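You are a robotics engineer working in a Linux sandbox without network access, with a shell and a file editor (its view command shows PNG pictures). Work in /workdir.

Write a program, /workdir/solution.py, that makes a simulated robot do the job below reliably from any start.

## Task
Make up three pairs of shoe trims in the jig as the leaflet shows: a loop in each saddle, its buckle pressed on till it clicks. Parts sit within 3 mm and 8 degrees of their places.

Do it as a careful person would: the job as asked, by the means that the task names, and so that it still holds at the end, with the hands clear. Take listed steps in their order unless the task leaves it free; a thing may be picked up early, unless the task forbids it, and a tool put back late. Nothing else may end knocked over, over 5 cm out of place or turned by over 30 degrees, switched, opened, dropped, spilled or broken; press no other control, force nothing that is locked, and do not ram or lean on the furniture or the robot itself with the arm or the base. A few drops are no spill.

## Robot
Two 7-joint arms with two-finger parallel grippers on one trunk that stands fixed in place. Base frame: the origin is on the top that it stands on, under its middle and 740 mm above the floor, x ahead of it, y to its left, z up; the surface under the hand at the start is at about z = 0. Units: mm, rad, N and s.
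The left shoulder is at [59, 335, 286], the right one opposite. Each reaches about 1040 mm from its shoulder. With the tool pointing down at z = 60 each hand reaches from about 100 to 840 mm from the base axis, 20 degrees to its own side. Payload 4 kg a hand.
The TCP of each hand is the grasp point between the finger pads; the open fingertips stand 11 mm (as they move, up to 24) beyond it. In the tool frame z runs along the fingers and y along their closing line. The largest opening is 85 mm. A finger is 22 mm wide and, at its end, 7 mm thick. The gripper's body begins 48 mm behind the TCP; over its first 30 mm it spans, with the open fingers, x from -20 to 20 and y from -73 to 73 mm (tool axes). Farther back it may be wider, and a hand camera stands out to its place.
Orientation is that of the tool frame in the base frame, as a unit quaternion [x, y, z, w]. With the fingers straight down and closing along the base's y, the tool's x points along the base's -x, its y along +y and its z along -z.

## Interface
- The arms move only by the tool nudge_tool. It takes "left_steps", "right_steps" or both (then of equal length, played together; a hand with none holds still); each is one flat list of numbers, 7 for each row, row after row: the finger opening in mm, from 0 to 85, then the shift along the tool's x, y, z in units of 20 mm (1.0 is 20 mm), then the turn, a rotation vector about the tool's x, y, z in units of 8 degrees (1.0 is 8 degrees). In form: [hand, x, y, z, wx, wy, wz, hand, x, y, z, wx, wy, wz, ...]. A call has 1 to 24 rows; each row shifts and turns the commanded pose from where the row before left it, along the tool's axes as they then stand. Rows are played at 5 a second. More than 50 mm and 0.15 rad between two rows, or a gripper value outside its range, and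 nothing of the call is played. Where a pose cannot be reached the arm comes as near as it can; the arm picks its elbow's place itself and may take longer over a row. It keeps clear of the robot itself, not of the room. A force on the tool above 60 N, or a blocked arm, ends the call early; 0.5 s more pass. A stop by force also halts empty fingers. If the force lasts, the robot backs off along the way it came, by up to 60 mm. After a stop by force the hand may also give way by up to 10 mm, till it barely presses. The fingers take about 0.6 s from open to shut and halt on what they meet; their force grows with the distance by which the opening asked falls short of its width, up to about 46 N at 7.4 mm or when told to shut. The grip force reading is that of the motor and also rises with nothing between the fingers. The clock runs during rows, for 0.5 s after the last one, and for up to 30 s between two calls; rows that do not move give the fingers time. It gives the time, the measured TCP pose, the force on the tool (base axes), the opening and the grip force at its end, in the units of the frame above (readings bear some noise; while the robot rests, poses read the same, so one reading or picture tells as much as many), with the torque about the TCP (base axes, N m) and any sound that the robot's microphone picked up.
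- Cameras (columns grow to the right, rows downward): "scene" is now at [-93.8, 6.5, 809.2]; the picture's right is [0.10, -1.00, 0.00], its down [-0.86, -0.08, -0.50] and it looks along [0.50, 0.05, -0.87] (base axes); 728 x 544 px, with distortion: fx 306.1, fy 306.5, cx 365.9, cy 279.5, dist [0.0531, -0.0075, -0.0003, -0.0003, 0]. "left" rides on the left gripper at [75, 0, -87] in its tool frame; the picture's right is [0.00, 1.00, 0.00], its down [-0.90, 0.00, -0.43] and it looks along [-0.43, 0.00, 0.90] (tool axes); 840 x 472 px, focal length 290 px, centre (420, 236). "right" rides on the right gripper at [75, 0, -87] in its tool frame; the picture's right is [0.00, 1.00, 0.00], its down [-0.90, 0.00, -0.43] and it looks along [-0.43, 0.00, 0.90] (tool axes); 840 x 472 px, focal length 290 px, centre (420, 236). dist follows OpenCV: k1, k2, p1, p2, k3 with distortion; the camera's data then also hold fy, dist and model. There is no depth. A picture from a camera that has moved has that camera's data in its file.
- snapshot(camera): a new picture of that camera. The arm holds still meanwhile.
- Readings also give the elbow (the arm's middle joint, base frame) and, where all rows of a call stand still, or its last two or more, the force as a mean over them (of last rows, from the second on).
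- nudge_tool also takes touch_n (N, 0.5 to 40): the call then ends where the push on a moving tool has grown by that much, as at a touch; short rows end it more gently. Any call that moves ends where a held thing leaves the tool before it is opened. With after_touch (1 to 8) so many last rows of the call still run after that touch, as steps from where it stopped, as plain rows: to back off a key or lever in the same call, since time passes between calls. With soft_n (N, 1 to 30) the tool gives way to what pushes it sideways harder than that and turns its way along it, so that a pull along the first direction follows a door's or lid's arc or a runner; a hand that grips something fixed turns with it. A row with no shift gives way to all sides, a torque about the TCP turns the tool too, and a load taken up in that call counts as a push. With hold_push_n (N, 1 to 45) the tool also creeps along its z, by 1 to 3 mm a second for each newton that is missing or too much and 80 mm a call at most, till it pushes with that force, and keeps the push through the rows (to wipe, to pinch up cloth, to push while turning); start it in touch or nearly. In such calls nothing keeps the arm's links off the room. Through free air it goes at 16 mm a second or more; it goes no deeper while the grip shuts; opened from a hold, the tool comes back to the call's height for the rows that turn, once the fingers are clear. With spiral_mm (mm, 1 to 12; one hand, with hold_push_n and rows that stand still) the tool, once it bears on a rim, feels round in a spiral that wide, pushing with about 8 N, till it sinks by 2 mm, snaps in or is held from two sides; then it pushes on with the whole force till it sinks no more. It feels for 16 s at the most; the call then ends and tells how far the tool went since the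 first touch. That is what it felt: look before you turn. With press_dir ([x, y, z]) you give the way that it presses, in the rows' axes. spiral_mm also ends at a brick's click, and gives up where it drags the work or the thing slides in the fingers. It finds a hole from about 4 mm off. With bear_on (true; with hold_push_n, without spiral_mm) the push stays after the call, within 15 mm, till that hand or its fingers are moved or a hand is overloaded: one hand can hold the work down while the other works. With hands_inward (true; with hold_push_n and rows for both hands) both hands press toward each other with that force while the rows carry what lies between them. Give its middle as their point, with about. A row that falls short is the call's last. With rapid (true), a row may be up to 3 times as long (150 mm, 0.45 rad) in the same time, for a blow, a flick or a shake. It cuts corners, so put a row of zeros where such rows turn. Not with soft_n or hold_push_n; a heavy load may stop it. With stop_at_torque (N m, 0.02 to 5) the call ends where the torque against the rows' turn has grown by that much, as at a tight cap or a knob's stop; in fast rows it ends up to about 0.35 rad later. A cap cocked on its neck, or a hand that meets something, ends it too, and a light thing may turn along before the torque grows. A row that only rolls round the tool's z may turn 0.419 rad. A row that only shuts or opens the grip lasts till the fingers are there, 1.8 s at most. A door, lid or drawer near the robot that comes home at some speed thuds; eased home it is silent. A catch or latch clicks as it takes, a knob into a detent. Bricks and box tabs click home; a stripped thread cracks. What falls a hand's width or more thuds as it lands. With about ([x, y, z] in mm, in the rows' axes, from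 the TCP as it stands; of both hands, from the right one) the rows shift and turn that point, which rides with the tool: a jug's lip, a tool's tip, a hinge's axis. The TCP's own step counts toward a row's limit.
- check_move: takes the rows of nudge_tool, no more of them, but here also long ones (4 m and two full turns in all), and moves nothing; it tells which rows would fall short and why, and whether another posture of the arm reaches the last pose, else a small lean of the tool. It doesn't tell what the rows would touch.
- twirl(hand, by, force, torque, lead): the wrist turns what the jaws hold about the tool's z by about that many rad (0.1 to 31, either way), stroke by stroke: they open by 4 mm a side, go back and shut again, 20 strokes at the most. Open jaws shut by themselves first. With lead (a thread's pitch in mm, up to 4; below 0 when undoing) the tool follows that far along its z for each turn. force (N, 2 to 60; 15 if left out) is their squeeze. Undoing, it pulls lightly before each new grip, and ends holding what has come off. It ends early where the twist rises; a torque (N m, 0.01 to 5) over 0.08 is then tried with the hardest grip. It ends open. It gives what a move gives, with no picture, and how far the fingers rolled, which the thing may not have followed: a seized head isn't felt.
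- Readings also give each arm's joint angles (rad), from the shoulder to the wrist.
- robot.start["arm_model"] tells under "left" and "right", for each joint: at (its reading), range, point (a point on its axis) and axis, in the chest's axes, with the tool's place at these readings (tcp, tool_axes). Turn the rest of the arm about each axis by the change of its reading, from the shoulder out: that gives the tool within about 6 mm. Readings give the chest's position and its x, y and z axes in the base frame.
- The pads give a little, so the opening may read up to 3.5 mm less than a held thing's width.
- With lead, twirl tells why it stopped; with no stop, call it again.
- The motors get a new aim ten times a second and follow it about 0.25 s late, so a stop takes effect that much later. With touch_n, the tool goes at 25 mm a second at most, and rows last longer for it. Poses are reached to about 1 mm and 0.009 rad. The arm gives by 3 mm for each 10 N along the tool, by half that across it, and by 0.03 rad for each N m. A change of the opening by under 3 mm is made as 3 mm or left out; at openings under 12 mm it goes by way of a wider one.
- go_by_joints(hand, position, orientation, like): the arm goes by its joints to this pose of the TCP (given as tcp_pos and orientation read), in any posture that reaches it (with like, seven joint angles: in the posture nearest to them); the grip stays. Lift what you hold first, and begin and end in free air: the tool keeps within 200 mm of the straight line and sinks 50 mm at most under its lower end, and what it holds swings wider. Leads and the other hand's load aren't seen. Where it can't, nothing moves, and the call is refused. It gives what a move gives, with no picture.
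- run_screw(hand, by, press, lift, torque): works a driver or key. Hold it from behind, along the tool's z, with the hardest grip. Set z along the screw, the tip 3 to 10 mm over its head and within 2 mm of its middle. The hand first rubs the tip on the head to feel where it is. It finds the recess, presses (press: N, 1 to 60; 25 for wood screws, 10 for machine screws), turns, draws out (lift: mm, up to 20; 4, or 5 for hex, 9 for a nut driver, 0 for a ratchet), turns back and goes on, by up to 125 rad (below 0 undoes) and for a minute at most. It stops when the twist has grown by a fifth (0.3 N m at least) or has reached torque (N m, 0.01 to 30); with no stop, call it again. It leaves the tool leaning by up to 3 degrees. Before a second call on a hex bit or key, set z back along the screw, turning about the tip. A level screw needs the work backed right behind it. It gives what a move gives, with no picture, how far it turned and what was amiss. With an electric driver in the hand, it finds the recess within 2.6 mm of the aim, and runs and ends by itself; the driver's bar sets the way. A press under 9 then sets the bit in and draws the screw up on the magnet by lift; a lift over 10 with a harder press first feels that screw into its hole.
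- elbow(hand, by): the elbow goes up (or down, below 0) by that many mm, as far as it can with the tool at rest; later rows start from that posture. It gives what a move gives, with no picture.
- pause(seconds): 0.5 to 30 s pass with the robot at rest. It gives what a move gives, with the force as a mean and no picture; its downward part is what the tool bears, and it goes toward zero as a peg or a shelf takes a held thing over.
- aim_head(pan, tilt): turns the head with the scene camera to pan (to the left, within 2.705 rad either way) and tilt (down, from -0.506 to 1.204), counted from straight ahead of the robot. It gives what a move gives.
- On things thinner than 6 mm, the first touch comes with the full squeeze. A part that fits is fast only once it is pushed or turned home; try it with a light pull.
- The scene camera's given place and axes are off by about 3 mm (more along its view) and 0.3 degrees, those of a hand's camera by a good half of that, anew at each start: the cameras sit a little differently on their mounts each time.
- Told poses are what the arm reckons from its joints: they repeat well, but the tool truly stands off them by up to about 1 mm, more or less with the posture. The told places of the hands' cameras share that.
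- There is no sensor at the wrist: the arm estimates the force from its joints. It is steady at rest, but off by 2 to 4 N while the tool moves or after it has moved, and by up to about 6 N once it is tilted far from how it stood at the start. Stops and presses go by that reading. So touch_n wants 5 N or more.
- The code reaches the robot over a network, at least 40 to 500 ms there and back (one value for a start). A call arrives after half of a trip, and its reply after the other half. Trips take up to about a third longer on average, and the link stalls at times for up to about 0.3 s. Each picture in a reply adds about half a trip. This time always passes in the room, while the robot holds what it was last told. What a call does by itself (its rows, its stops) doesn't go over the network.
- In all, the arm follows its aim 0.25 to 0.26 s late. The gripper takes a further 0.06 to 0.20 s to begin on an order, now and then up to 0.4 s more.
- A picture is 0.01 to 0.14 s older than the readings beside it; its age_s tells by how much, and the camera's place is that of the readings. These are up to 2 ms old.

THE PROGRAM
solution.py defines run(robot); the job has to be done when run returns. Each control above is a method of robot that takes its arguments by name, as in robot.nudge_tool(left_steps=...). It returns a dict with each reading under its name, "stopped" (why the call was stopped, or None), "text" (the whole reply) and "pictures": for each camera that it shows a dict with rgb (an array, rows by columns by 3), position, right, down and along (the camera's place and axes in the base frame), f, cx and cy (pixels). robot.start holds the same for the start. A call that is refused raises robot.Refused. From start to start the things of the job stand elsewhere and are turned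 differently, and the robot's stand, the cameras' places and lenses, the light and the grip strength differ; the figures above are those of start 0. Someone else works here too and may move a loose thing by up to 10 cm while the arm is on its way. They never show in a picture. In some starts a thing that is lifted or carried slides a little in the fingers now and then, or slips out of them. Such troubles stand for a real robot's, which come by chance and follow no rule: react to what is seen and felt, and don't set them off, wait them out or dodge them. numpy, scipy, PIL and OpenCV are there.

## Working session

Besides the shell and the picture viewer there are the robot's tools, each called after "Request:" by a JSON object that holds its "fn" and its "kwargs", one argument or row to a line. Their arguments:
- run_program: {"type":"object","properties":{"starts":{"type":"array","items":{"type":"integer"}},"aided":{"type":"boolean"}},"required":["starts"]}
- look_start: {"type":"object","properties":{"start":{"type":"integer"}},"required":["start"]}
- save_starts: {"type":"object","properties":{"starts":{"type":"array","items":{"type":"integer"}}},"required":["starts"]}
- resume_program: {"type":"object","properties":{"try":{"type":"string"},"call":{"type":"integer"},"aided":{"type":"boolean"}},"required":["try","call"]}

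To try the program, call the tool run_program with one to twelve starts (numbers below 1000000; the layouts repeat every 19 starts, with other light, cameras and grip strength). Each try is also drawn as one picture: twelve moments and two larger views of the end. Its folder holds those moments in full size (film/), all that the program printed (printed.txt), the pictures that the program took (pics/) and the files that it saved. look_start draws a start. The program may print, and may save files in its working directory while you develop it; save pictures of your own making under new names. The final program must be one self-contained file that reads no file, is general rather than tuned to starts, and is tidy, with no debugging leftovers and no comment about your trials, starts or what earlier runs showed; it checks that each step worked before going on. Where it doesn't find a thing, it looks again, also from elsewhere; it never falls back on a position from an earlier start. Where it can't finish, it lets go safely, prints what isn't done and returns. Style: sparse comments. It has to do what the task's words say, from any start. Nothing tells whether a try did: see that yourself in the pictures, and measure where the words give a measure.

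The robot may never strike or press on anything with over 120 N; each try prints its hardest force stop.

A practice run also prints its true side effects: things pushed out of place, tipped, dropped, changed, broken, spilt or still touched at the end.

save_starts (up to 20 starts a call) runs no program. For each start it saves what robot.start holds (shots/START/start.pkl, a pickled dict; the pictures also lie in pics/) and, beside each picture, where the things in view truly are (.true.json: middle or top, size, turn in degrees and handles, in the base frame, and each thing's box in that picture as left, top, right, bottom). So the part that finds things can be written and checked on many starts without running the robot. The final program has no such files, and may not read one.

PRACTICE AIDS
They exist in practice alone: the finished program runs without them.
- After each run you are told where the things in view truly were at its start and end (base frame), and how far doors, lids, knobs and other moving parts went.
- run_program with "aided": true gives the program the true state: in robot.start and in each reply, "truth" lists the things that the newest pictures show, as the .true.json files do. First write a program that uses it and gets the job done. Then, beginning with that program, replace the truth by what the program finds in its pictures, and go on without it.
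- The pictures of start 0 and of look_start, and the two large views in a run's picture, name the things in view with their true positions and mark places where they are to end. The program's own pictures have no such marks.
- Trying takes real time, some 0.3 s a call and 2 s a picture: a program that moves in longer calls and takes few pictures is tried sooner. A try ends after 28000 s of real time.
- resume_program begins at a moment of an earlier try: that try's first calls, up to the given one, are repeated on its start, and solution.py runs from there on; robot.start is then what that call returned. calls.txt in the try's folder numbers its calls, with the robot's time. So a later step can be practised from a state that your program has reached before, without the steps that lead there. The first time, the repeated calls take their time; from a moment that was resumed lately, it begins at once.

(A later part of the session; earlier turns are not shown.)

```bash
cd /workdir && cat src/p6_arm.py src/p7_plan.py
```

```text
# ---------------------------------------------------------------- arms

UPPER_ARM, FOREARM, HAND_LENGTH = 420.8, 314.4, 309.5
SWIVELS = np.array([0, 15, -15, 32, -32]) * DEG


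def zyz(R, sign):
    """Angles about z, y and z that make up these rotations, with the middle one of the given sign."""
    return (np.arctan2(sign * R[..., 1, 2], sign * R[..., 0, 2]), sign * np.arccos(np.clip(R[..., 2, 2], -1, 1)),
            np.arctan2(sign * R[..., 2, 1], -sign * R[..., 2, 0]))


class Arm:
    def __init__(self, robot, name):
        self.robot, self.name, self.lens = robot, name, Lens()
        self.side = 1 if name == 'left' else -1
        self.shoulder = np.array([60, 330 * self.side, 286])
        self.signs = np.array([-self.side, 1, self.side, 1, self.side, 1, self.side])
        self.limits = np.array(robot.start['arm_model'][name]['range'])
        self.reading, self.sounds, self.load, self.jig = robot.start, [], np.zeros((0, 3)), None
        self.aim, self.opening = self.tool, min(85, self.width)

    @property
    def tool(self):
        return pose(self.reading[f'{self.name}_tcp_pos'], Rotation.from_quat(self.reading[f'{self.name}_orientation']).as_rotvec())

    @property
    def joints(self):
        return np.array(self.reading[f'{self.name}_joint angles'])

    @property
    def width(self):
        return self.reading[f'{self.name}_grip_width']

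    @property
    def holding(self):
        return self.width > self.opening + 1

    def tool_at(self, joints):
        a = np.moveaxis(joints * self.signs, -1, 0)
        return (pose(self.shoulder) @ spin(Z, a[0]) @ spin(Y, a[1]) @ pose(Z * UPPER_ARM, a[2][..., None] * Z) @ spin(Y, a[3])
                @ pose(Z * FOREARM, a[4][..., None] * Z) @ spin(Y, a[5]) @ pose(Z * HAND_LENGTH, (a[6] + np.pi)[..., None] * Z))

    def postures(self, tools):
        """Ten postures for each tool pose, with a cost for each that is infinite where it is out of reach."""
        tools = tools[..., None, :, :]
        wrist = tools[..., :3, 3] - HAND_LENGTH * tools[..., :3, 2] - self.shoulder
        bend = np.arccos(np.clip((dot(wrist, wrist) - UPPER_ARM ** 2 - FOREARM ** 2) / (2 * UPPER_ARM * FOREARM), -1, 1))
        lean = np.arccos(unit(wrist)[..., 2]) - np.arctan2(FOREARM * np.sin(bend), UPPER_ARM + FOREARM * np.cos(bend))
        swivel = np.tile(SWIVELS, 2)
        upper = spin(unit(wrist), swivel) @ spin(Z, np.arctan2(wrist[..., 1], wrist[..., 0])) @ spin(Y, lean)
        hand = inv(upper @ spin(Y, bend)) @ tools @ spin(Z, np.pi)
        q = np.stack(np.broadcast_arrays(*zyz(upper, np.where(upper[..., 2, 0] > 0, -1, 1)), bend,
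                                         *zyz(hand, np.repeat([1, -1], len(SWIVELS)))), -1) * self.signs
        room = np.minimum(q - self.limits[:, 0], self.limits[:, 1] - q)
        awkward = np.hypot(np.sin(np.minimum(abs(q[..., 5]), 1)), .5 * np.cos(q[..., 4]))
        cost = (abs(swivel) + abs(q[..., 2]) + 4 * np.maximum(0, .3 - room[..., [4, 5, 6]]).sum(-1)
                + 4 * np.maximum(0, .1 - room[..., 3]) + 5 * np.maximum(0, .4 - awkward))
        return q, np.where((room > [.1, .1, .1, .025, .1, .1, .1]).all(-1) & (bend > .4) & (abs(q[..., 0]) < 2.2), cost, np.inf)

    def travel(self, joints):
        return abs(joints - self.joints).max(-1)

    def note(self, reading):
        self.reading = reading
        if reading.get('heard'):
            self.sounds.append(str(reading['heard']))
        if reading['stopped']:
            self.aim = self.tool
        return not reading['stopped']

    def clicked(self):
        return any('snap' in sound or 'click' in sound for sound in self.sounds)

    def route(self, goal, clear):
        """Postures by which the joints can get to the goal while the hand stays clear, or None."""
        def free(a, b, leaving=False):
            n = int(abs(b - a).max() / .025) + 2
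            tools = self.tool_at(a + (b - a) * np.linspace(0, 1, n)[:, None])
            ok = clear(tools)
            if leaving:
                ok |= (norm(tools[:, :3, 3] - tools[0, :3, 3]) < 50) & (np.cumsum(ok) == 0) & (tools[:, 2, 3] > tools[0, 2, 3] - 2)
            return ok.all()

        start = self.joints
        if free(start, goal, True):
            return [goal]
        tools = self.tool_at(start + (goal - start) * np.array([[.5], [.2], [.8], [0], [1]]))
        shifts = grid((0, -70, -140, 70), (0,), (30, 90, 180, 280))
        vias = (pose(shifts[np.argsort(norm(shifts))])[:, None] @ tools).reshape(-1, 4, 4)
        q, cost = self.postures(vias[clear(vias)])
        cost = cost + abs(q - start).max(-1) + abs(q - goal).max(-1)
        for via, costs in zip(q, cost):
            if costs.min() < np.inf and free(start, via[costs.argmin()], True) and free(via[costs.argmin()], goal):
                return [via[costs.argmin()], goal]
        return None

    def swing(self, goal, clear):
        """Go to this posture through free air. False if there is no way or the move was cut short."""
        route = self.route(goal, clear)
        return route is not None and all(self.move_joints(q) for q in route)

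    def move_joints(self, q, halvings=2):
        T = self.tool_at(q)
        try:
            reading = self.robot.go_by_joints(hand=self.name, position=T[:3, 3].tolist(), like=q.tolist(),
                                              orientation=Rotation.from_matrix(T[:3, :3]).as_quat().tolist())
        except self.robot.Refused:
            return halvings > 0 and all(self.move_joints(part, halvings - 1) for part in ((self.joints + q) / 2, q))
        self.aim = T
        return self.note(reading) and norm(self.tool[:3, 3] - T[:3, 3]) < 5

    def rows(self, target, step):
        change = inv(self.aim) @ target
        shift, turn = change[:3, 3], rotvec(change)
        n = int(np.clip(np.ceil(max(norm(shift) / step, norm(turn) / .1)), 1, 24))
        shifts = turned(spin(-turn, np.arange(n) / n), shift[None] / n)[:, 0]
        return np.column_stack([np.full(n, self.opening), shifts / 20, np.tile(turn / n / (8 * DEG), (n, 1))]).ravel().tolist()

    def slide(self, target, step=20, **options):
        """Go to this pose in a straight line. False if the move was cut short."""
        reading = self.robot.nudge_tool(**{f'{self.name}_steps': self.rows(target, step)}, **options)
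        self.aim = target
        return self.note(reading)

    def can_slide(self, target):
        return 'fall short' not in self.robot.check_move(**{f'{self.name}_steps': self.rows(target, 10)})['text']

    def stay(self, rows, **options):
        return self.note(self.robot.nudge_tool(**{f'{self.name}_steps': [float(self.opening), 0, 0, 0, 0, 0, 0] * rows}, **options))

    def push(self, force, rows=6, **options):
        """Bear straight down with this force."""
        self.stay(rows, hold_push_n=force, press_dir=(-self.tool[2, :3]).tolist(), **options)
        self.aim = self.tool

    def grip(self, opening):
        self.opening = opening
        return self.stay(3)

    def view(self):
        return View(self.robot.snapshot(camera=self.name)['pictures'][self.name], self.lens, self.width)


# ---------------------------------------------------------------- planning

DOWN, HALF_TURN = spin(Y, np.pi), spin(Z, np.array([0, np.pi]))
REGRASP = 5


def grips(axis, width, rim, spots, depths, skews):
    """Ways to pinch a part across this axis: tool poses in its frame, their widths and their costs."""
    g = grid(range(len(spots)), np.arange(0, 360, 6) * DEG, depths, (0, np.pi), np.array(skews) * DEG)
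    spots, tip, skew = spots[g[:, 0].astype(int)], fingertip(width), g[:, 4]
    aside = width / 2 * np.sin(abs(skew))
    tools = (pose(spots, g[:, 1:2] * axis) @ spin(Z, np.pi / 2 * axis[0]) @ DOWN @ spin(X, skew)
             @ pose((g[:, 2] + aside - tip)[:, None] * Z, g[:, 3:4] * Z))
    contact = moved(inv(tools), rim)
    hold = (np.clip((tip - contact[..., 2] - aside[:, None]) / (max(depths) / 3), 0, 1) * (abs(contact[..., 0]) < 11)).sum(1)
    cost = 4 * np.maximum(0, 1 - hold / 20) + .04 * norm(spots[:, :2]) + 5 * abs(skew)
    return tools[hold > 7], np.full((hold > 7).sum(), width), cost[hold > 7]


BUCKLE_RIM = grid(np.r_[-11:-5:.5, 5.5:11.5:.5], (0,), (.9,))
GRIPS = {
    LOOP: [np.concatenate(column) for column in zip(
        grips(Y, 29, loop_arch(np.arange(-32, 33), 0, 1.4), loop_arch(np.array([0, 7, -7, 14, -14, 21, -21]), 0, 1.4),
              (3.5, 5.5, 7.8, 11), (0, 15, -15)),
        grips(Y, 29, loop_arch(np.arange(-32, 33), 0, 1.4), grid((20, -20), (0,), (-7, -8.5)), (5.5, 7.8), (0,)),
        grips(X, 65.6, grid((0,), range(-14, 15), (-3.4,)), grid((0,), (0, 6, -6), (-3.4,)), (1, 2, 4, 7, 11), (0, 8, -8, 16, -16)))],
    BUCKLE: [np.concatenate(column) for column in zip(
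        grips(Y, 29, BUCKLE_RIM, np.array([.9 * Z]), (2.8, 3.6, 6), (0, 12, -12)),
        grips(Y, 29, BUCKLE_RIM, grid((5, -5, 8, -8), (0,), (-7.6, -8.2, -8.8)), (3.6,), (0,)),
        grips(X, 55.2, grid((0,), range(-5, 6), (-3,)), np.array([-3 * Z]), (5.5, 8, 11), (0, 8, -8, 16, -16)))],
}
PLAIN_GRIPS = spin(Y, np.array([-6, 0, 6]) * DEG) @ DOWN @ pose(-23.5 * Z)


def lean(tools):
    return np.arccos(np.clip(-tools[..., 2, 2], -1, 1))


def upward(tools):
    """The steepest direction in which the hand can move without its fingers closing in on what is between them."""
    return unit(Z - tools[..., 2, 1, None] * tools[..., :3, 1])


def lowest(poses, points):
    return (poses[..., 2, :3] @ points.T).min(-1) + poses[..., 2, 3]


def ways_to_lie(shape):
    """Poses in which the part may be let go over the origin. It comes to lie face up from all but the last."""
    lies = pose(turn=np.concatenate([np.outer((0, 25, -25, 50, -50), X), np.outer((25, -25, 50, -50, 62, -62), Y), [180 * X]]) * DEG)
    touching = turned(lies, shape.skin)[..., 2] < lowest(lies, shape.skin)[:, None] + .05
    feet = touching @ shape.skin / touching.sum(1, keepdims=True)
    return pose(feet * [1, 1, 0]) @ lies @ pose(-feet)


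def hand_points(opening):
    return np.concatenate([fingers(opening), HAND_BODY])


def hover(tools, points, along):
    """The tool poses drawn back, in the given directions, until the hand is above everything on the table."""
    rise = np.maximum(76 - lowest(tools, points), 30)
    return pose(along * (rise / along[..., 2])[..., None]) @ tools


def posture(arm, tools, above):
    """The best posture for hovering from which the arm can also go down to the tool pose, and its cost."""
    (low, cost), (high, extra) = arm.postures(tools), arm.postures(above)
    cost = np.where(abs(high - low).max(-1) < 1, cost + .3 * extra + .15 * arm.travel(high), np.inf)
    return np.take_along_axis(high, cost.argmin(-1)[..., None, None], -2)[..., 0, :], cost.min(-1)


class Planner:
    """Weighs up how to take one part and where to put it: into its saddle, or on the table for a better grip."""

    def __init__(self, room, arms, item, saddle, failures):
        self.room, self.arms, self.item, self.saddle, self.failures = room, arms, item, saddle, failures
        self.shape = item.shape
        self.heights = room.heights([item, room.seated.get((LOOP, saddle))])
        self.grown = [cv2.dilate(self.heights, disc(radius)) for radius in (1, 3)]
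        self.lies, self.stages = ways_to_lie(self.shape), None
        self.at_best = {arm: self.seating(arm, PLAIN_GRIPS)[1].min() for arm in arms}

    def tightness(self, tools, *openings):
        """A cost for how closely the hand passes other things; infinite where it would run into them."""
        digits = moved(tools, np.concatenate([fingertips(opening) for opening in openings[:-1]] + [fingers(openings[-1])]))
        body = moved(tools, HAND_BODY)
        exact, close, roomy = (gap(heights, digits) for heights in (self.heights, *self.grown))
        cost = .6 * np.clip(1.2 - roomy, 0, 4) + 2.5 * np.clip(.6 - close, 0, 3) + 4 * np.maximum(0, -exact)
        cost += 4 * (np.minimum(gap(self.room.clutter, digits), gap(self.room.clutter, body)) < 0)
        return np.where((exact > -2.5) & (gap(self.grown[1], body) > 4), cost, np.inf)

    def distrust(self, arm, tools):
        """A cost for being like a move that has failed before."""
        cost = np.zeros(tools.shape[:-2])
        for name, T in self.failures:
            apart = norm(tools[..., :3, 3] - T[:3, 3]) / 40 + norm(norm(tools[..., :3, :3] - T[:3, :3])) / .6
            cost += (name == arm.name) * 4 * np.exp(-apart ** 2)
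        return np.minimum(cost, 8)

    def access(self, arm, tools, opening, along, load=None):
        """Hovering postures for these tool poses, and the cost of getting there."""
        points = hand_points(opening) if load is None else np.concatenate([hand_points(opening), load])
        above = hover(tools, points, along)
        q, cost = posture(arm, tools, above)
        cost = cost + self.distrust(arm, tools) + np.maximum(0, -arm.side * tools[..., 1, 3] - 60) / 60
        return q, np.where(gap(self.room.ceiling, moved(above, points)) > 0, cost, np.inf)

    def seating(self, arm, grips):
        """For each grip and both ways round: the hovering posture and the cost of going straight into the saddle."""
        tools = self.room.seat(self.shape, self.saddle) @ HALF_TURN @ grips[:, None]
        fits = (abs(grips[:, 1, 1]) > .9) & (lean(grips) < (26 if self.shape is LOOP else 13) * DEG)
        cost = 2 * lean(grips) + 6 * abs(grips[:, 1, 2]) + .03 * abs(grips[:, 0, 3] + grips[:, 0, 2] * 20)
        if self.shape is BUCKLE:
            # Fingertips that reach below the buckle would meet the loop before the prongs do.
            overhang = -lowest(grips, fingertips(29))
            fits, cost = fits & (overhang < 3.8), cost + 2 * np.maximum(0, overhang - 2)
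        q, costs = np.zeros((len(grips), 2, 7)), np.full((len(grips), 2), np.inf)
        if fits.any():
            q[fits], costs[fits] = self.access(arm, tools[fits], 29, Z, self.shape.box * [1, 1, 0] + 32 * Z)
            costs[fits] += cost[fits, None] + self.tightness(tools[fits], 29, 40)
        return q, costs

    def suits(self, arm, grip):
        """Whether this grip is good enough to seat the part with."""
        return grip is not None and self.seating(arm, grip[None])[1].min() < min(self.at_best.values()) + 2 * REGRASP

    def laying(self, grips, width):
        """For each grip and each way to lie on the table: its cost, and how far the part has to fall."""
        tools = self.lies @ grips[:, None]
        fall = np.maximum(0, np.maximum(1 - lowest(tools, fingertips(width)), 9 - lowest(tools, HAND_BODY)))
        cost = REGRASP * np.minimum(1 + .5 * np.arccos(self.lies[:, 2, 2]) ** 2, 4) + lean(tools) + .25 * fall + min(*self.at_best.values(), 20)
        return np.where((lean(tools) < 80 * DEG) & (fall < 8), cost, np.inf), fall

    def free_places(self):
        """Places on bare table, and what it costs to take the part further from there if it lies face up or face down."""
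        bare = (np.maximum(self.heights, self.room.clutter) == 0).astype('u1')
        spots = grid(range(140, 500, 20), range(AREA[2], AREA[3], 20), (0,))
        space = cv2.distanceTransform(bare, cv2.DIST_L2, 5)[index(spots)]
        way = .002 * (norm(spots - self.item.pose[:3, 3]) + norm(spots - self.room.jig[:3, 3])) + .03 * np.maximum(0, 65 - space)
        best = [i for i in np.argsort(way) if space[i] > 42 and i % 2 == 0][:90]
        places = (pose(spots[best])[:, None] @ spin(Z, np.arange(0, 360, 30) * DEG)).reshape(-1, 4, 4)
        seaters, costs = [arm for arm in self.arms if self.at_best[arm] < np.inf] or self.arms, []
        for arms, grip in ((seaters, pose(Z * 28) @ DOWN @ HALF_TURN), (self.arms, pose(Z * 12 + X * 15) @ spin(Y, 56 * DEG) @ pose(Z * 22) @ DOWN[None])):
            tools = places[:, None] @ grip
            onward = np.min([self.access(arm, tools, 41, Z)[1] for arm in arms], 0) + self.tightness(tools, 41)
            costs.append(way[best].repeat(12) + onward.min(1))
        return places, *costs

    def staging(self, arm, grip, width):
        """The best way to lay down a part held like this: (cost, tool pose, hovering posture, where the part ends)."""
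        self.stages = self.stages or self.free_places()
        places, face_up, face_down = self.stages
        options = [(np.inf, None, None, None)]
        (costs,), (falls,) = self.laying(grip[None], width)
        for i in np.argsort(costs)[:min(3, np.isfinite(costs).sum())]:
            flipped = self.lies[i, 2, 2] < 0
            tools = pose(falls[i] * Z) @ places @ self.lies[i] @ grip
            q, access = self.access(arm, tools, width, upward(tools), moved(inv(grip), self.shape.box))
            total = costs[i] + (face_down if flipped else face_up) + access + self.tightness(tools, width, width + 12)
            k = total.argmin()
            options.append((total[k], tools[k], q[k], places[k] @ self.lies[-1 if flipped else 0]))
        return min(options, key=lambda option: option[0])

    def grasp(self, arms, bias):
        """The best way to take the part: (arm, grip, width, opening, hovering posture), or None."""
        grips, widths, costs = GRIPS[self.shape]
        options = []
        for width, margin in itertools.product(np.unique(widths), (6.5, 4, 2.5)):
            chosen = (widths == width) & (lean(self.item.pose @ grips) < 62 * DEG)
            some, opening = grips[chosen], width + 2 * margin
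            tools = self.item.pose @ some
            cost = costs[chosen] + lean(tools) + .25 * (6.5 - margin) + self.tightness(tools, width, width + margin, opening)
            laid = self.laying(some, width)[0].min(1)
            kept = np.argsort(cost + laid)[:min(np.isfinite(cost + laid).sum(), 900)]
            some, tools, cost, laid = some[kept], tools[kept], cost[kept], laid[kept]
            for arm in arms if len(some) else ():
                q, access = self.access(arm, tools, opening, upward(tools))
                direct = self.seating(arm, some)[1].min(1)
                for i in np.flatnonzero(access < np.inf):
                    options.append((cost[i] + access[i] + bias(arm), direct[i], laid[i] + 1, (arm, some[i], width, opening, q[i])))
        options.sort(key=lambda option: option[0] + min(option[1:3]))
        best, weighed = (np.inf, None), []
        for cost, direct, laid, plan in options:
            if cost + min(direct, laid) > best[0] - .3 or len(weighed) > 25:
                break
            arm, grip, width = plan[:3]
            if direct > laid and not any(arm is other and norm(grip[:3, :3] - like[:3, :3]).max() < .15 for other, like in weighed):
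                weighed.append((arm, grip))
                direct = min(direct, self.staging(arm, grip, width)[0])
            best = min(best, (cost + direct, plan), key=lambda option: option[0])
        return best[1]

    def shove(self, arm):
        """The best way to push the part into the open with the shut fingers: (start, end, hovering posture), or None."""
        skin, steps = moved(self.item.pose, self.shape.skin[::29]), np.arange(0, 220, 4)
        centre, floor = self.item.pose[:3, 3], skin[:, 2].min()
        core, fixed = centre + (skin - centre) * [.6, .6, 1] + Z * 2, self.room.heights(self.room.loose)
        obstacles, pushes = np.maximum(self.grown[0], self.room.clutter), []
        for heading in spin(Z, np.arange(0, 360, 2) * DEG):
            shifts = steps[:, None, None] * heading[:3, 0]
            way = (gap(fixed, core + shifts) > 0) & (gap(self.room.clutter, skin + shifts + Z * 9) > 0)
            out = self.grown[1][index(skin + shifts)].max(1) == 0
            behind = ((skin - centre) @ heading[:3, 0]).min() - 15
            for aside in (0, 3, -3, 6, -6, 9, -9):
                tool = pose([*centre[:2], floor + 1.2 + fingertip(0)]) @ heading @ pose([behind, aside, 0]) @ DOWN
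                hand = moved(tool, hand_points(0)) + shifts
                ends = np.flatnonzero(np.cumprod(way & (gap(obstacles, hand) > 0)) * (steps > 15))
                if len(ends):
                    end = ends[out[ends].argmax()] if out[ends].any() else ends[:10][-1]
                    cost = steps[end] / 60 + 8 * (not out[end]) + .1 * abs(aside) + (gap(self.grown[1], hand[:end]) < 0).mean()
                    pushes += [(cost, start, pose(shifts[end, 0]) @ start) for start in tool @ HALF_TURN]
        if not pushes:
            return None
        cost, starts, ends = map(np.array, zip(*pushes))
        q, access = self.access(arm, starts, 0, Z)
        cost += access + posture(arm, ends, starts)[1]
        return (starts[cost.argmin()], ends[cost.argmin()], q[cost.argmin()]) if cost.min() < np.inf else None
```

```bash
cd /workdir && cat src/p8_job.py; cat devtail.py; cat mk.sh
```

```text
# ---------------------------------------------------------------- the job

SEARCH = np.array([(0, 0, 0), (0, 0, 0), (1.4, 0, 0), (-1.4, 0, 0), (0, 1.4, 0), (0, -1.4, 0)])
PRESS_OPENING = 24
# Tool poses for pressing, in the buckle's frame. Leaning about the centre of its arch keeps both fingertips on it.
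PRESSES = (pose(-63 * Z) @ spin(Y, np.arange(-8, 9, 2) * DEG)[:, None] @ pose(67 * Z) @ spin(Z, np.pi / 2) @ HALF_TURN @ DOWN
           @ pose(-Z * fingertip(PRESS_OPENING))).reshape(-1, 4, 4)


class Stuck(Exception):
    pass


class Job:
    def __init__(self, robot):
        self.robot = robot
        self.arms = [Arm(robot, 'left'), Arm(robot, 'right')]
        self.active, self.room = None, None
        self.failures, self.doubts, self.snapped = [], [], set()
        self.surveys, self.stale = 0, True

    # ---- getting about

    def clear(self, arm):
        points = np.concatenate([hand_points(arm.opening), arm.load])
        return lambda tools: gap(self.room.ceiling, moved(tools, points)) > 0

    def reach(self, arm, tools, cost):
        """Go to the cheapest of these tool poses that can be reached."""
        q, costs = arm.postures(tools)
        costs = costs + .5 * arm.travel(q) + np.where(self.clear(arm)(tools), cost, np.inf)[:, None]
        for _ in range(8):
            i, j = np.unravel_index(costs.argmin(), costs.shape)
            if costs[i, j] == np.inf:
                break
            if arm.swing(q[i, j], self.clear(arm)):
                return True
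            costs = costs + 3 * np.exp(-norm(q - q[i, j]) ** 2)
        return False

    def park(self, arm):
        places = pose(grid((210, 300), (590 * arm.side,), (300,)))[:, None] @ spin(Z, np.arange(0, 360, 30) * DEG) @ DOWN
        return self.reach(arm, places.reshape(-1, 4, 4), 0)

    def use(self, arm):
        if arm is not self.active:
            self.park(next(other for other in self.arms if other is not arm))
            self.room.jig = self.room.jig if arm.jig is None else arm.jig
        self.active = arm
        return arm

    def nearer(self, point):
        return self.arms[0 if point[1] > self.room.jig[1, 3] / 2 else 1]

    # ---- looking

    def look(self, arm, target, distance, seen=(), twist=0, facing=Z):
        """A picture of the target, from a direction unlike those of the views already seen. None if there is no way."""
        g = grid(np.array([0, 14, 28, 40]) * DEG, np.arange(0, 360, 30) * DEG, np.arange(0, 360, 30) * DEG, (1, 1.3))
        g = g[(g[:, 0] > 0) | (g[:, 1] == 0)]
        rays = pose(target) @ spin(Z, g[:, 1]) @ spin(Y, np.pi - g[:, 0]) @ spin(Z, g[:, 2]) @ pose(-Z * distance * g[:, 3:])
        tools = rays @ spin(X, -14 * DEG) @ inv(CAMERA)
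        cost = .7 * lean(tools) + g[:, 0] + 5 * (g[:, 3] - 1) + 6 * np.maximum(0, .7 - abs(rays[:, :3, 2] @ facing))
        for view in seen:
            apart = np.arccos(np.clip(rays[:, :3, 2] @ unit(target - view.camera[:3, 3]), -1, 1))
            cost += 4 * np.exp(-apart / (20 * DEG)) + twist * np.maximum(0, rays[:, :3, 0] @ view.camera[:3, 0]) ** 2
        sight = target + (rays[:, None, :3, 3] - target) * np.linspace(.3, 1, 15)[:, None]
        cost[gap(self.room.ceiling, sight + 45 * Z) < 0] = np.inf
        return arm.view() if self.reach(self.use(arm), tools, cost) else None

    def looks(self, arm, target, distance, count, seen=(), **wishes):
        views = list(seen)
        for _ in range(count):
            view = self.look(arm, target, distance, views, **wishes)
            views += [view] if view else []
        return views

    def find_jig(self):
        picture = self.robot.start['pictures']['scene']
        for pan in (None, 0, .5, -.5):
            if pan is not None:
                self.robot.aim_head(pan=pan, tilt=1.05)
                picture = self.robot.snapshot(camera='scene')['pictures']['scene']
            scene = View(picture, Lens())
            scene.lens.learn_table([scene])
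            (score, jig), = spot_fixture(JIG, [scene], (60, 600, -650, 650), 2, np.arange(-45, 46, 3) * DEG)
            if score > .36:
                self.room = Room(scene, jig)
                return
        raise Stuck('the jig was not found')

    def calibrate(self, arm):
        """Learn how the hand's camera sits, from views of the jig."""
        views, jig = [], self.room.jig
        for count in (4, 2, 2):
            views = self.looks(arm, jig[:3, 3] + 25 * Z, 210, count, views, twist=2)
            if len(views) < 3:
                continue
            arm.lens.offset = np.eye(4)
            yaws = yaw(jig) + np.arange(-4, 5) * DEG
            found, score = calibrate(arm.lens, views, spot_fixture(JIG, views, around(jig, 150), 1.5, yaws)[0][1])
            if score > .5:
                self.room.jig = arm.jig = found
                return views
        raise Stuck(f'the {arm.name} hand camera could not make out the jig')

    def survey(self):
        """Look over the table round the jig and note all that lies there. Each round looks from other places."""
        middle = int(self.room.jig[1, 3])
        shift, height = ((0, 320), (60, 270), (-70, 270))[self.surveys % 3]
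        area, views = (20, 580, max(middle - 560, -800), min(middle + 560, 800)), []
        spots = grid((150, 380), middle + shift + np.arange(-400, 401, 200), (10,))
        for arm in sorted(self.arms, key=lambda arm: arm is not self.active):
            own = self.calibrate(arm) if arm.jig is None else []
            todo = [spot for spot in spots if self.nearer(spot) is arm]
            while todo:
                todo.sort(key=lambda spot: -norm(spot - arm.tool[:3, 3]))
                own += self.looks(arm, todo.pop(), height, 1)
            for trace in self.room.traces[-1:]:
                own += self.looks(arm, trace.pose[:3, 3] * [1, 1, 0], 230, 2 * (self.nearer(trace.pose[:3, 3]) is arm))
            if arm.lens.table is None:
                arm.lens.learn_table(own)
            views += own
        self.room.find_rests(views, area)
        self.room.find_parts(views, area)
        self.room.find_clutter(views, area)
        self.surveys, self.stale = self.surveys + 1, False

    def inspect(self, arm, item):
        """Look at the part closely until its pose is certain. False if it isn't there."""
        shape, views, seen = item.shape, [], Item(item.shape, item.colour, item.pose, 0)
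        for count in (2, 3, 4):
            face = seen.pose[:3, 2]
            views = [view for view in views if abs(unit((view.camera - seen.pose)[:3, 3]) @ face) > .3]
            views = self.looks(arm, item.pose[:3, 3], 185, count - len(views), views, facing=face)
            if len(views) > 1:
                seen.pose, seen.score = fit_part(shape, item.colour, views, item.pose)
                if self.room.trust(seen) < .3 or (seen.score > shape.sure and (shape is LOOP or seen.pose[2, 2] > .99)):
                    break
        if self.room.trust(seen) < .72 or self.room.taken_for_seated(seen):
            self.doubts.append(item)
            self.room.loose.remove(item)
            self.stale |= item.score > .72 * shape.sure
            return False
        self.room.jig = adjusted(JIG, views, arm.jig, 2.5)
        self.room.follow_rests(views, item)
        item.pose, item.score = seen.pose, seen.score
        self.room.settle(item, views)
        return True

    def sits(self, item, saddle, views=()):
        """Whether the part is seen to be in its place."""
        for count in (max(0, 2 - len(views)), 1, 1):
            views = self.looks(self.active, self.room.seat(item.shape, saddle)[:3, 3], 185, count, views)
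            if len(views) > 1:
                self.room.jig = adjusted(JIG, views, self.active.jig, 2.5)
                starts = self.room.seat(item.shape, saddle) @ NUDGES
                item.pose, score = best_fit(item.shape, item.colour, views, starts, (((4, 3, 3, 2, 2), 1),), LEVEL)
                if score > .55 * item.shape.sure and self.room.in_place(item, saddle):
                    return True
        self.stale = True
        return False

    def audit(self):
        """Look over the jig; whatever is no longer in its place has to be found and seated again."""
        seated = self.room.seated
        views = self.looks(self.nearer(self.room.jig[:3, 3]), self.room.jig[:3, 3] + 30 * Z, 200, 3, twist=2)
        for shape, saddle in itertools.product((BUCKLE, LOOP), range(len(SADDLES))):
            item, near = seated.get((shape, saddle)), best_views(views, self.room.seat(shape, saddle))
            if item and (shape is BUCKLE or not self.room.covered(saddle)) and not self.sits(item, saddle, near):
                del seated[shape, saddle]

    def held(self, arm, item, grip):
        """Look at the part in the hand. Gives the view and the grip as seen, which is None if the hand is empty."""
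        view, shape, stages = arm.view(), item.shape, (((6, 4, 3), 6), ((3, 2, 2), 1))
        if not arm.holding:
            return view, None
        if shape is BUCKLE:
            # One view hardly tells a buckle's depth, and so near the fingertips it can only slide along its length.
            starts = arm.tool @ inv(grip) @ pose(grid((0, 3, -3, 7, -7), (0,), (0,)))
            T, score = best_fit(shape, item.colour, [view], starts, stages, PLANAR)
            return view, inv(T) @ arm.tool if score > .3 * shape.sure else grip
        slides = pose(grid((0, 4, -4, 9, -9), (0,), (0, 4, -4)))[:, None] @ spin(Y, np.array([0, 12, -12]) * DEG)
        starts = arm.tool @ pose(Z * 22) @ slides.reshape(-1, 4, 4) @ pose(Z * -22) @ inv(grip)
        shape = shape.squeezed(abs(grip[:2, 1]).argmax(), arm.width)
        kept, kept_score = best_fit(shape, item.colour, [view], starts[:1], (((3, 2, 2), 1),), PLANAR)
        T, score = best_fit(shape, item.colour, [view], starts, stages, PINCHED if abs(grip[1, 1]) > .99 else FREE)
        return view, inv(T if score > max(1.03 * kept_score, .4 * shape.sure) else kept) @ arm.tool

    # ---- handling

    def fail(self, arm, tool):
        self.failures.append((arm.name, tool))
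        return False

    def withdraw(self, arm):
        points = np.concatenate([hand_points(arm.opening), arm.load])
        return arm.slide(hover(arm.aim, points, upward(arm.aim)), step=12)

    def release(self, arm, opening):
        arm.grip(min(85, opening))
        arm.load, arm.aim = arm.load[:0], arm.tool
        self.withdraw(arm)

    def descend(self, arm, tool, beyond=0):
        """Bring the hand down to this pose, or a little beyond, until it touches. Gives how far above it the hand stands then."""
        arm.slide(pose(upward(tool) * 16) @ tool, step=10, touch_n=15)
        arm.slide(pose(upward(tool) * -beyond) @ tool, step=2, touch_n=6)
        return arm.tool[2, 3] - tool[2, 3]

    def shove(self, arm, item, saddle):
        """Push a part that can't be gripped to where there is room for the fingers."""
        plan = Planner(self.room, self.arms, item, saddle, self.failures).shove(arm)
        if plan:
            start, end, q = plan
            self.use(arm).grip(0)
            if arm.swing(q, self.clear(arm)) and arm.can_slide(start):
                if self.descend(arm, start) < 2 and arm.can_slide(end):
                    arm.slide(end, step=8, touch_n=12)
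                    item.pose = pose((arm.tool - start)[:3, 3]) @ item.pose
                    self.room.trace(item, item.pose)
                    arm.slide(pose(-5 * unit((end - start)[:3, 3])) @ arm.aim)
                self.withdraw(arm)
            self.fail(arm, start)
        return plan

    def pick(self, item, saddle):
        """Take the part up. Gives (arm, grip, width), or something false."""
        def plan(arms):
            return Planner(self.room, self.arms, item, saddle, self.failures).grasp(arms, lambda arm: .3 * (arm is not self.active))

        arm = (plan(self.arms) or [self.nearer(item.pose[:3, 3])])[0]
        if not self.inspect(arm, item):
            return None
        chosen = plan(self.arms)
        if chosen and chosen[0] is not arm:
            arm = chosen[0]
            chosen = self.inspect(arm, item) and plan([arm])
        if not chosen or sum(item.distance(T) < 65 for _, T in self.failures) % 4 == 3:
            if item in self.room.loose and self.shove(arm, item, saddle):
                return None
        if not chosen:
            self.doubts.append(item)
            return None
        _, grip, width, opening, q = chosen
        tool = item.pose @ grip
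        self.use(arm).grip(opening)
        if not arm.swing(q, self.clear(arm)) or not arm.can_slide(tool):
            return self.fail(arm, tool)
        T, score = best_fit(item.shape, item.colour, [arm.view()], item.pose @ NUDGES, (((4, 3, 2, 2), 1),), PLANAR)
        if score < .35 * min(item.score, item.shape.sure) or item.distance(T) > 3.5:
            return self.fail(arm, tool)
        self.room.trace(item, tool)
        if self.descend(arm, tool) > 3:
            self.withdraw(arm)
            return self.fail(arm, tool)
        grip = inv(item.pose) @ arm.tool
        arm.grip(width - (12 if item.shape is BUCKLE else 6 if width < 40 else 9))
        if not arm.holding or not width - 8 < arm.width < width + 2:
            self.release(arm, opening)
            return self.fail(arm, tool)
        arm.load = moved(inv(grip), item.shape.box)
        self.withdraw(arm)
        return arm, grip, width

    def lay_aside(self, arm, item, grip, width, planner):
        """Put the part on bare table, to be taken again in a better way."""
        for _ in range(5):
            cost, tool, q, place = planner.staging(arm, grip, width)
            if cost == np.inf or not arm.holding:
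                break
            if arm.swing(q, self.clear(arm)) and arm.can_slide(tool):
                if self.descend(arm, tool, 3) < 8 and arm.holding:
                    item.pose = place
                    return self.release(arm, width + 12)
                self.withdraw(arm)
            self.fail(arm, tool)
        self.put_back(arm, item, grip, width)

    def put_back(self, arm, item, grip, width):
        tool = item.pose @ grip
        above = hover(tool, np.concatenate([hand_points(arm.opening), arm.load]), upward(tool))
        if not arm.holding:
            arm.load, self.stale = arm.load[:0], True
        elif self.reach(arm, above[None], 0):
            self.descend(arm, tool, 3)
            self.release(arm, width + 8)
        else:
            self.put_down(arm)
        self.fail(arm, tool)

    def put_down(self, arm):
        """Set what the hand holds on whatever is under it."""
        arm.slide(pose(-Z * moved(arm.tool, arm.load)[:, 2].min()) @ arm.aim, step=5, touch_n=6)
        self.release(arm, arm.width + 12)
        self.stale = True

    def aim(self, arm, item, grip, saddle):
        """From above the saddle: the grip as it now is, and the tool pose that seats the part."""
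        view, grip = self.held(arm, item, grip)
        if grip is None:
            return None, None
        self.room.jig = adjusted(JIG, [view], arm.jig, 2.5)
        tools = self.room.seat(item.shape, saddle) @ HALF_TURN @ grip
        return grip, tools[(tools[:, :3, 0] @ arm.tool[:3, 0]).argmax()]

    def insert(self, arm, shape, saddle, tool):
        """Lower the held part into its place; a buckle then feels for the slots with its prongs."""
        arm.sounds.clear()
        height = self.descend(arm, tool, 3)
        if shape is LOOP or not arm.holding:
            return height < 2.5 and arm.holding
        if not -2 < height < 6:
            return False
        arm.push(10, rows=3, spiral_mm=4)
        if arm.clicked():
            self.snapped.add(saddle)
        return True

    def deliver(self, arm, item, grip, width, saddle):
        """Put the held part into its saddle if the grip allows that, else on the table. True in the first case."""
        planner = Planner(self.room, self.arms, item, saddle, self.failures)
        taken, grip = grip, self.held(arm, item, grip)[1]

        def good():
            # One view can't tell how a buckle that has slid now sits in the fingers.
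            return planner.suits(arm, grip) and (item.shape is LOOP or norm(inv(grip)[:3, 3] - inv(taken)[:3, 3]) < 2.2)

        for offset in SEARCH:
            if not good():
                break
            (q,), (cost,) = planner.seating(arm, grip[None])
            if not arm.swing(q[cost.argmin()], self.clear(arm)):
                grip = grip if arm.holding else None
                self.fail(arm, arm.tool_at(q[cost.argmin()]))
                continue
            grip, tool = self.aim(arm, item, grip, saddle)
            if not good():
                break
            if not arm.can_slide(tool):
                self.fail(arm, tool)
            elif self.insert(arm, item.shape, saddle, pose(turned(self.room.jig, offset)) @ tool):
                self.release(arm, 40)
                return True
            else:
                self.withdraw(arm)
        if arm.holding and grip is not None:
            self.lay_aside(arm, item, grip, width, planner)
        else:
            arm.load, self.stale = arm.load[:0], True
        return False

    def press(self, saddle):
        """Press the buckle with both fingertips, harder and harder. True if it clicks."""
        for arm in sorted(self.arms, key=lambda arm: arm is not self.active):
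            self.use(arm).grip(PRESS_OPENING)
            tools = self.room.seat(BUCKLE, saddle) @ PRESSES
            q, cost = posture(arm, tools, hover(tools, hand_points(PRESS_OPENING), Z))
            for i in np.argsort(cost + 20 * lean(tools))[:min(4, np.isfinite(cost).sum())]:
                if arm.swing(q[i], self.clear(arm)) and arm.can_slide(tools[i]):
                    arm.sounds.clear()
                    self.descend(arm, tools[i], 3)
                    for force in (14, 22, 30, 38, 45):
                        if not arm.clicked() and abs(arm.tool[2, 3] - tools[i, 2, 3]) < 5:
                            arm.push(force)
                    arm.push(2)
                    self.withdraw(arm)
                    if arm.clicked():
                        self.snapped.add(saddle)
                    return arm.clicked()
        return False

    # ---- the whole

    def choose(self, shape, colour):
        """The most promising loose part of this kind; one that lies on the jig comes first."""
        def promise(item):
            doubts = sum(other.shape is shape and item.distance(other.pose) < 20 for other in self.doubts)
            in_the_way = item.score > .8 * shape.sure and item.distance(self.room.jig) < 115
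            return min(item.score / shape.sure, 1) + .002 * item.pose[2, 3] - .2 * doubts + .4 * in_the_way

        for _ in range(3):
            if self.stale:
                self.survey()
                if self.room.traces and self.room.traces[-1].distance(self.room.jig) < 200:
                    self.audit()
            items = [item for item in self.room.loose if item.shape is shape and item.colour == colour and promise(item) > .2]
            if items:
                return max(items, key=promise)
            self.stale = True
        return None

    def attempt(self, item, saddle):
        """One try at getting the part into its place."""
        if not self.room.in_place(item, saddle) or (item.shape is BUCKLE and saddle not in self.snapped):
            taken = self.pick(item, saddle)
            if not taken:
                return False
            delivered = self.deliver(taken[0], item, *taken[1:], saddle)
            self.room.trace(item, taken[0].tool)
            if not delivered:
                return False
        return self.sits(item, saddle) and (item.shape is LOOP or saddle in self.snapped or self.press(saddle))

    def fill(self, shape, saddle):
        room = self.room
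        for _ in range(12):
            item = self.choose(shape, WANTED[shape][saddle % 3])
            if item is None or (shape is BUCKLE and (LOOP, saddle) not in room.seated):
                return
            known = len(room.traces)
            if self.attempt(item, saddle):
                room.loose.remove(item)
                room.seated[shape, saddle] = item
                del room.traces[known:]
                self.failures.clear()
                return

    def missing(self, shapes=(LOOP, BUCKLE)):
        seated = self.room.seated if self.room else {}
        return [key for key in itertools.product(shapes, range(len(SADDLES))) if key not in seated]

    def work(self):
        self.find_jig()
        for shapes in ((LOOP,), (LOOP, BUCKLE)):
            for _ in range(3):
                for shape, saddle in self.missing(shapes):
                    if shape is LOOP or (LOOP, saddle) in self.room.seated:
                        self.fill(shape, saddle)
                self.audit()
                if not self.missing(shapes):
                    break

    def finish(self):
        for arm in self.arms if self.room else ():
            if len(arm.load):
                self.put_down(arm)
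            self.park(arm)


def run(robot):
    job = Job(robot)
    for step in (job.work, job.finish):
        try:
            step()
        except Exception as trouble:
            print(f'Had to stop: {trouble!r}')
    for shape, saddle in job.missing():
        print(f'Not done: the {WANTED[shape][saddle % 3]} {shape.name} of the {("far", "near")[saddle // 3]} row.')
    if not job.missing():
        print('All six trims are made up.')


import builtins, pickle, time, traceback
from PIL import Image, ImageDraw
np.set_printoptions(precision=1, suppress=True, linewidth=250)
def log(*a): builtins.print(*a, file=open('log.txt', 'a'))
def P(T): return 'None' if T is None else '%s y%.1f t%.1f' % (T[:3, 3], np.degrees(np.arctan2(T[1, 0], T[0, 0])), np.degrees(np.arccos(np.clip(T[2, 2], -1, 1))))
def Gs(G):
    if G is None: return 'None'
    I = inv(G); return 'part-in-tool %s pitch %.1f roll %.1f' % (I[:3, 3], np.degrees(np.arctan2(I[0, 2], -I[2, 2])), np.degrees(np.arcsin(I[1, 2])))
LIMIT, CHAOS = 2600, .5
class Proxy:
    def __init__(s, r): s.r = r; s.start = r.start; s.Refused = r.Refused; s.n = 0; s.t = 0; s.truth = None
    def __getattr__(s, k):
        def f(**kw):
            s.n += 1
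            if s.t > LIMIT: raise KeyboardInterrupt
            try: out = getattr(s.r, k)(**kw)
            except s.r.Refused as e:
                log('   REFUSED', s.n, k, np.array(kw.get('position', 0)), kw.get('hand'), np.array(kw.get('like', 0)), str(e)[:60]); raise
            s.t = out.get('time', s.t)
            h = kw.get('hand') or kw.get('camera') or ('left' if 'left_steps' in kw else 'right')
            if h + '_tcp_pos' in out:
                builtins.print(s.n, k[:5], h[0], out[h + '_tcp_pos'], 'F', out[h + '_ft_force'], 'w', out[h + '_grip_width'], out[h + '_grasp_force'], kw.get(h + '_steps', [''])[0], {a: b for a, b in kw.items() if a in ('touch_n', 'hold_push_n', 'spiral_mm')} or '', out.get('heard') or '', str(out.get('stopped') or '')[:12] + str(out.get('stopped') or '')[30:90], file=open('all.txt', 'a'))
            if k == 'snapshot': s.truth = out.get('truth')
            if k == 'check_move':
                if 'fall short' in out['text']: log('   SHORT', s.n, out['text'][:200])
            elif out.get('heard') or (out.get('stopped') and 'as much as was asked' not in str(out['stopped'])): log('   #%d' % s.n, k, kw.get('hold_push_n', ''), 'stopped:', str(out.get('stopped'))[:150], 'heard:', out.get('heard'))
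            return out
        return f
DUMP = []
def hook(cls, name, after):
    f = getattr(cls, name)
    def g(self, *a, **k):
        r = f(self, *a, **k); after(self, r, *a); return r
    setattr(cls, name, g)
def crop(v, shape, T, txt, r=80):
    u = v.pixels(T[None, :3, 3])[0].astype(int)
    im = Image.fromarray(v.rgb).crop((u[0] - r, u[1] - r, u[0] + r, u[1] + r)).resize((4 * r, 4 * r), Image.BICUBIC); d = ImageDraw.Draw(im)
    Q, _, vis = shape.outline(moved(inv(T), v.camera[None, :3, 3]))
    for a, b in (v.pixels(moved(T, Q))[vis] - u + r + .5) * 2: d.rectangle([a - .5, b - .5, a + .5, b + .5], fill=(0, 255, 0))
    d.text((2, 2), txt, fill=(255, 255, 0)); im.save('c%04d_%s.png' % (R.n, txt.split()[0]))
def truth_of(T):
    ts = [t for t in R.truth or () if t['name'] in ('slotted loop', 'pronged buckle')]
    if not ts: return ''
    t = min(ts, key=lambda t: norm(T[:3, 3] - t['centre'])); return 'err %s %.1f tilt %s' % (T[:3, 3] - t['centre'], (np.degrees(np.arctan2(T[1, 0], T[0, 0])) - t['yaw'] + 90) % 180 - 90, t['tilt'])
def h_held(job, r, arm, item, grip):
    v, G = r; log('  #%d held w%.1f' % (R.n, arm.width), Gs(G), '| was', Gs(grip), truth_of(arm.tool @ inv(G)) if G is not None else '')
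    if G is not None: crop(v, item.shape, arm.tool @ inv(G), 'held')
    if 0: DUMP.append(dict(n=R.n, rgb=v.rgb, told=v.told, focal=v.focal, centre=v.centre, opening=v.opening, offset=v.lens.offset, table=v.lens.table, tool=arm.tool, grip=grip, G=G, shape=item.shape.name, colour=item.colour, jig=job.room.jig, truth=R.truth))
hook(Job, 'held', h_held)
hook(Job, 'survey', lambda job, r: log('#%d t%.0f SURVEY' % (R.n, R.t), len(job.room.rests), 'rests;', '; '.join('%s %s %.2f %s' % (i.colour, i.shape.name[0], i.score, i.pose[:3, 3].round().astype(int)) for i in job.room.loose)))
hook(Job, 'choose', lambda job, r, shape, colour: log('#%d t%.0f choose' % (R.n, R.t), colour, shape.name, r and P(r.pose)))
hook(Job, 'inspect', lambda job, r, arm, item, *a: log('  #%d inspect' % R.n, arm.name, r and '%.2f %s %s' % (item.score, P(item.pose), truth_of(item.pose))))
hook(Job, 'sits', lambda job, r, item, saddle, *a: log('  #%d sits' % R.n, r, item.shape.name, saddle, P(inv(job.room.seat(item.shape, saddle)) @ item.pose), truth_of(item.pose)))
hook(Job, 'insert', lambda job, r, arm, shape, saddle, tool: log('  #%d insert' % R.n, r, (arm.tool - tool)[:3, 3], 'w', arm.width))
hook(Job, 'audit', lambda job, r: log('#%d t%.0f AUDIT missing' % (R.n, R.t), [(s.name, k) for s, k in job.missing()]))
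def guard(name):
    f = getattr(Job, name)
    def g(self):
        try: f(self)
        except Exception: log(traceback.format_exc()); raise
    setattr(Job, name, g)
guard('work'); guard('finish')
hook(Job, 'pick', lambda job, r, *a: log('  #%d pick' % R.n, r and '%s w%.0f lean %.0f' % (r[0].name, r[2], lean(a[0].pose @ r[1]) / DEG)))
hook(Job, 'fail', lambda job, r, arm, tool: log('  #%d FAIL' % R.n, traceback.extract_stack()[-3].name, traceback.extract_stack()[-3].lineno, arm.name, P(tool), 'at', arm.tool[:3, 3], 'w', arm.width))
hook(Job, 'descend', lambda job, r, arm, tool, *a: log('  #%d lower h %.1f' % (R.n, r), P(tool), 'off', (arm.tool - tool)[:2, 3], 'F', arm.reading[arm.name + '_ft_force']))
hook(Job, 'press', lambda job, r, saddle: log('  #%d press' % R.n, r))
hook(Job, 'lay_aside', lambda job, r, arm, item, *a: log('  #%d laid' % R.n, P(item.pose)))
hook(Job, 'deliver', lambda job, r, *a: log('  #%d deliver' % R.n, r))
hook(Job, 'shove', lambda job, r, arm, item, *a: log('  #%d SHOVE' % R.n, r and (P(r[0]), r[1][:3, 3]), 'part', P(item.pose)))
_deliver = Job.deliver
def chaos_deliver(job, arm, item, grip, width, saddle):
    if RNG.random() < CHAOS * (1 if item.shape is BUCKLE else .35):
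        planner = Planner(job.room, job.arms, item, saddle, job.failures)
        (q,), (cost,) = planner.seating(arm, grip[None]); f = np.clip(RNG.uniform(-.25, 1.4), 0, 1)
        if cost.min() < np.inf:
            arm.swing(arm.joints + f * (q[cost.argmin()] - arm.joints), job.clear(arm))
            arm.slide(pose(RNG.normal(0, 1, 3) * [4, 4, 0] - Z * (RNG.uniform(0, 25) if f in (0, 1) else 0)) @ arm.aim @ spin(Y, RNG.normal(0, .15)))
            o = arm.opening; arm.grip(width + 4); arm.grip(o)
            arm.view(); ts = [t for t in R.truth or () if t['name'][-4:] == item.shape.name[-4:]]
            t = min(ts, key=lambda t: norm(arm.tool[:2, 3] - t['centre'][:2])) if ts else {}
            log('  #%d CHAOS f %.2f at' % (R.n, f, ), arm.tool[:3, 3], 'now', t and (moved(inv(job.room.jig), np.array([t['centre']]))[0], t['yaw'], t['tilt']))
    return _deliver(job, arm, item, grip, width, saddle)
Job.deliver = chaos_deliver
_run = run
def run(robot):
    global R, RNG
    RNG = np.random.default_rng(int(robot.start['pictures']['scene']['rgb'].sum()))
    R = Proxy(robot); t0 = time.time()
    try: _run(R)
    except KeyboardInterrupt: log('ABORT')
    except Exception: log(traceback.format_exc()); builtins.print(traceback.format_exc()[-300:])
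    import resource; log('END calls %d time %.0f real %.0f cpu %.0f rss %d' % (R.n, R.t, time.time() - t0, time.process_time(), resource.getrusage(0).ru_maxrss // 1024))

cd /workdir; if [ "$1" = final ]; then cat src/p[1-9]*.py > solution.py; else cat src/p[1-9]*.py devtail.py > solution.py; fi; python -c "import ast;ast.parse(open('solution.py').read())"; wc -l solution.py
```

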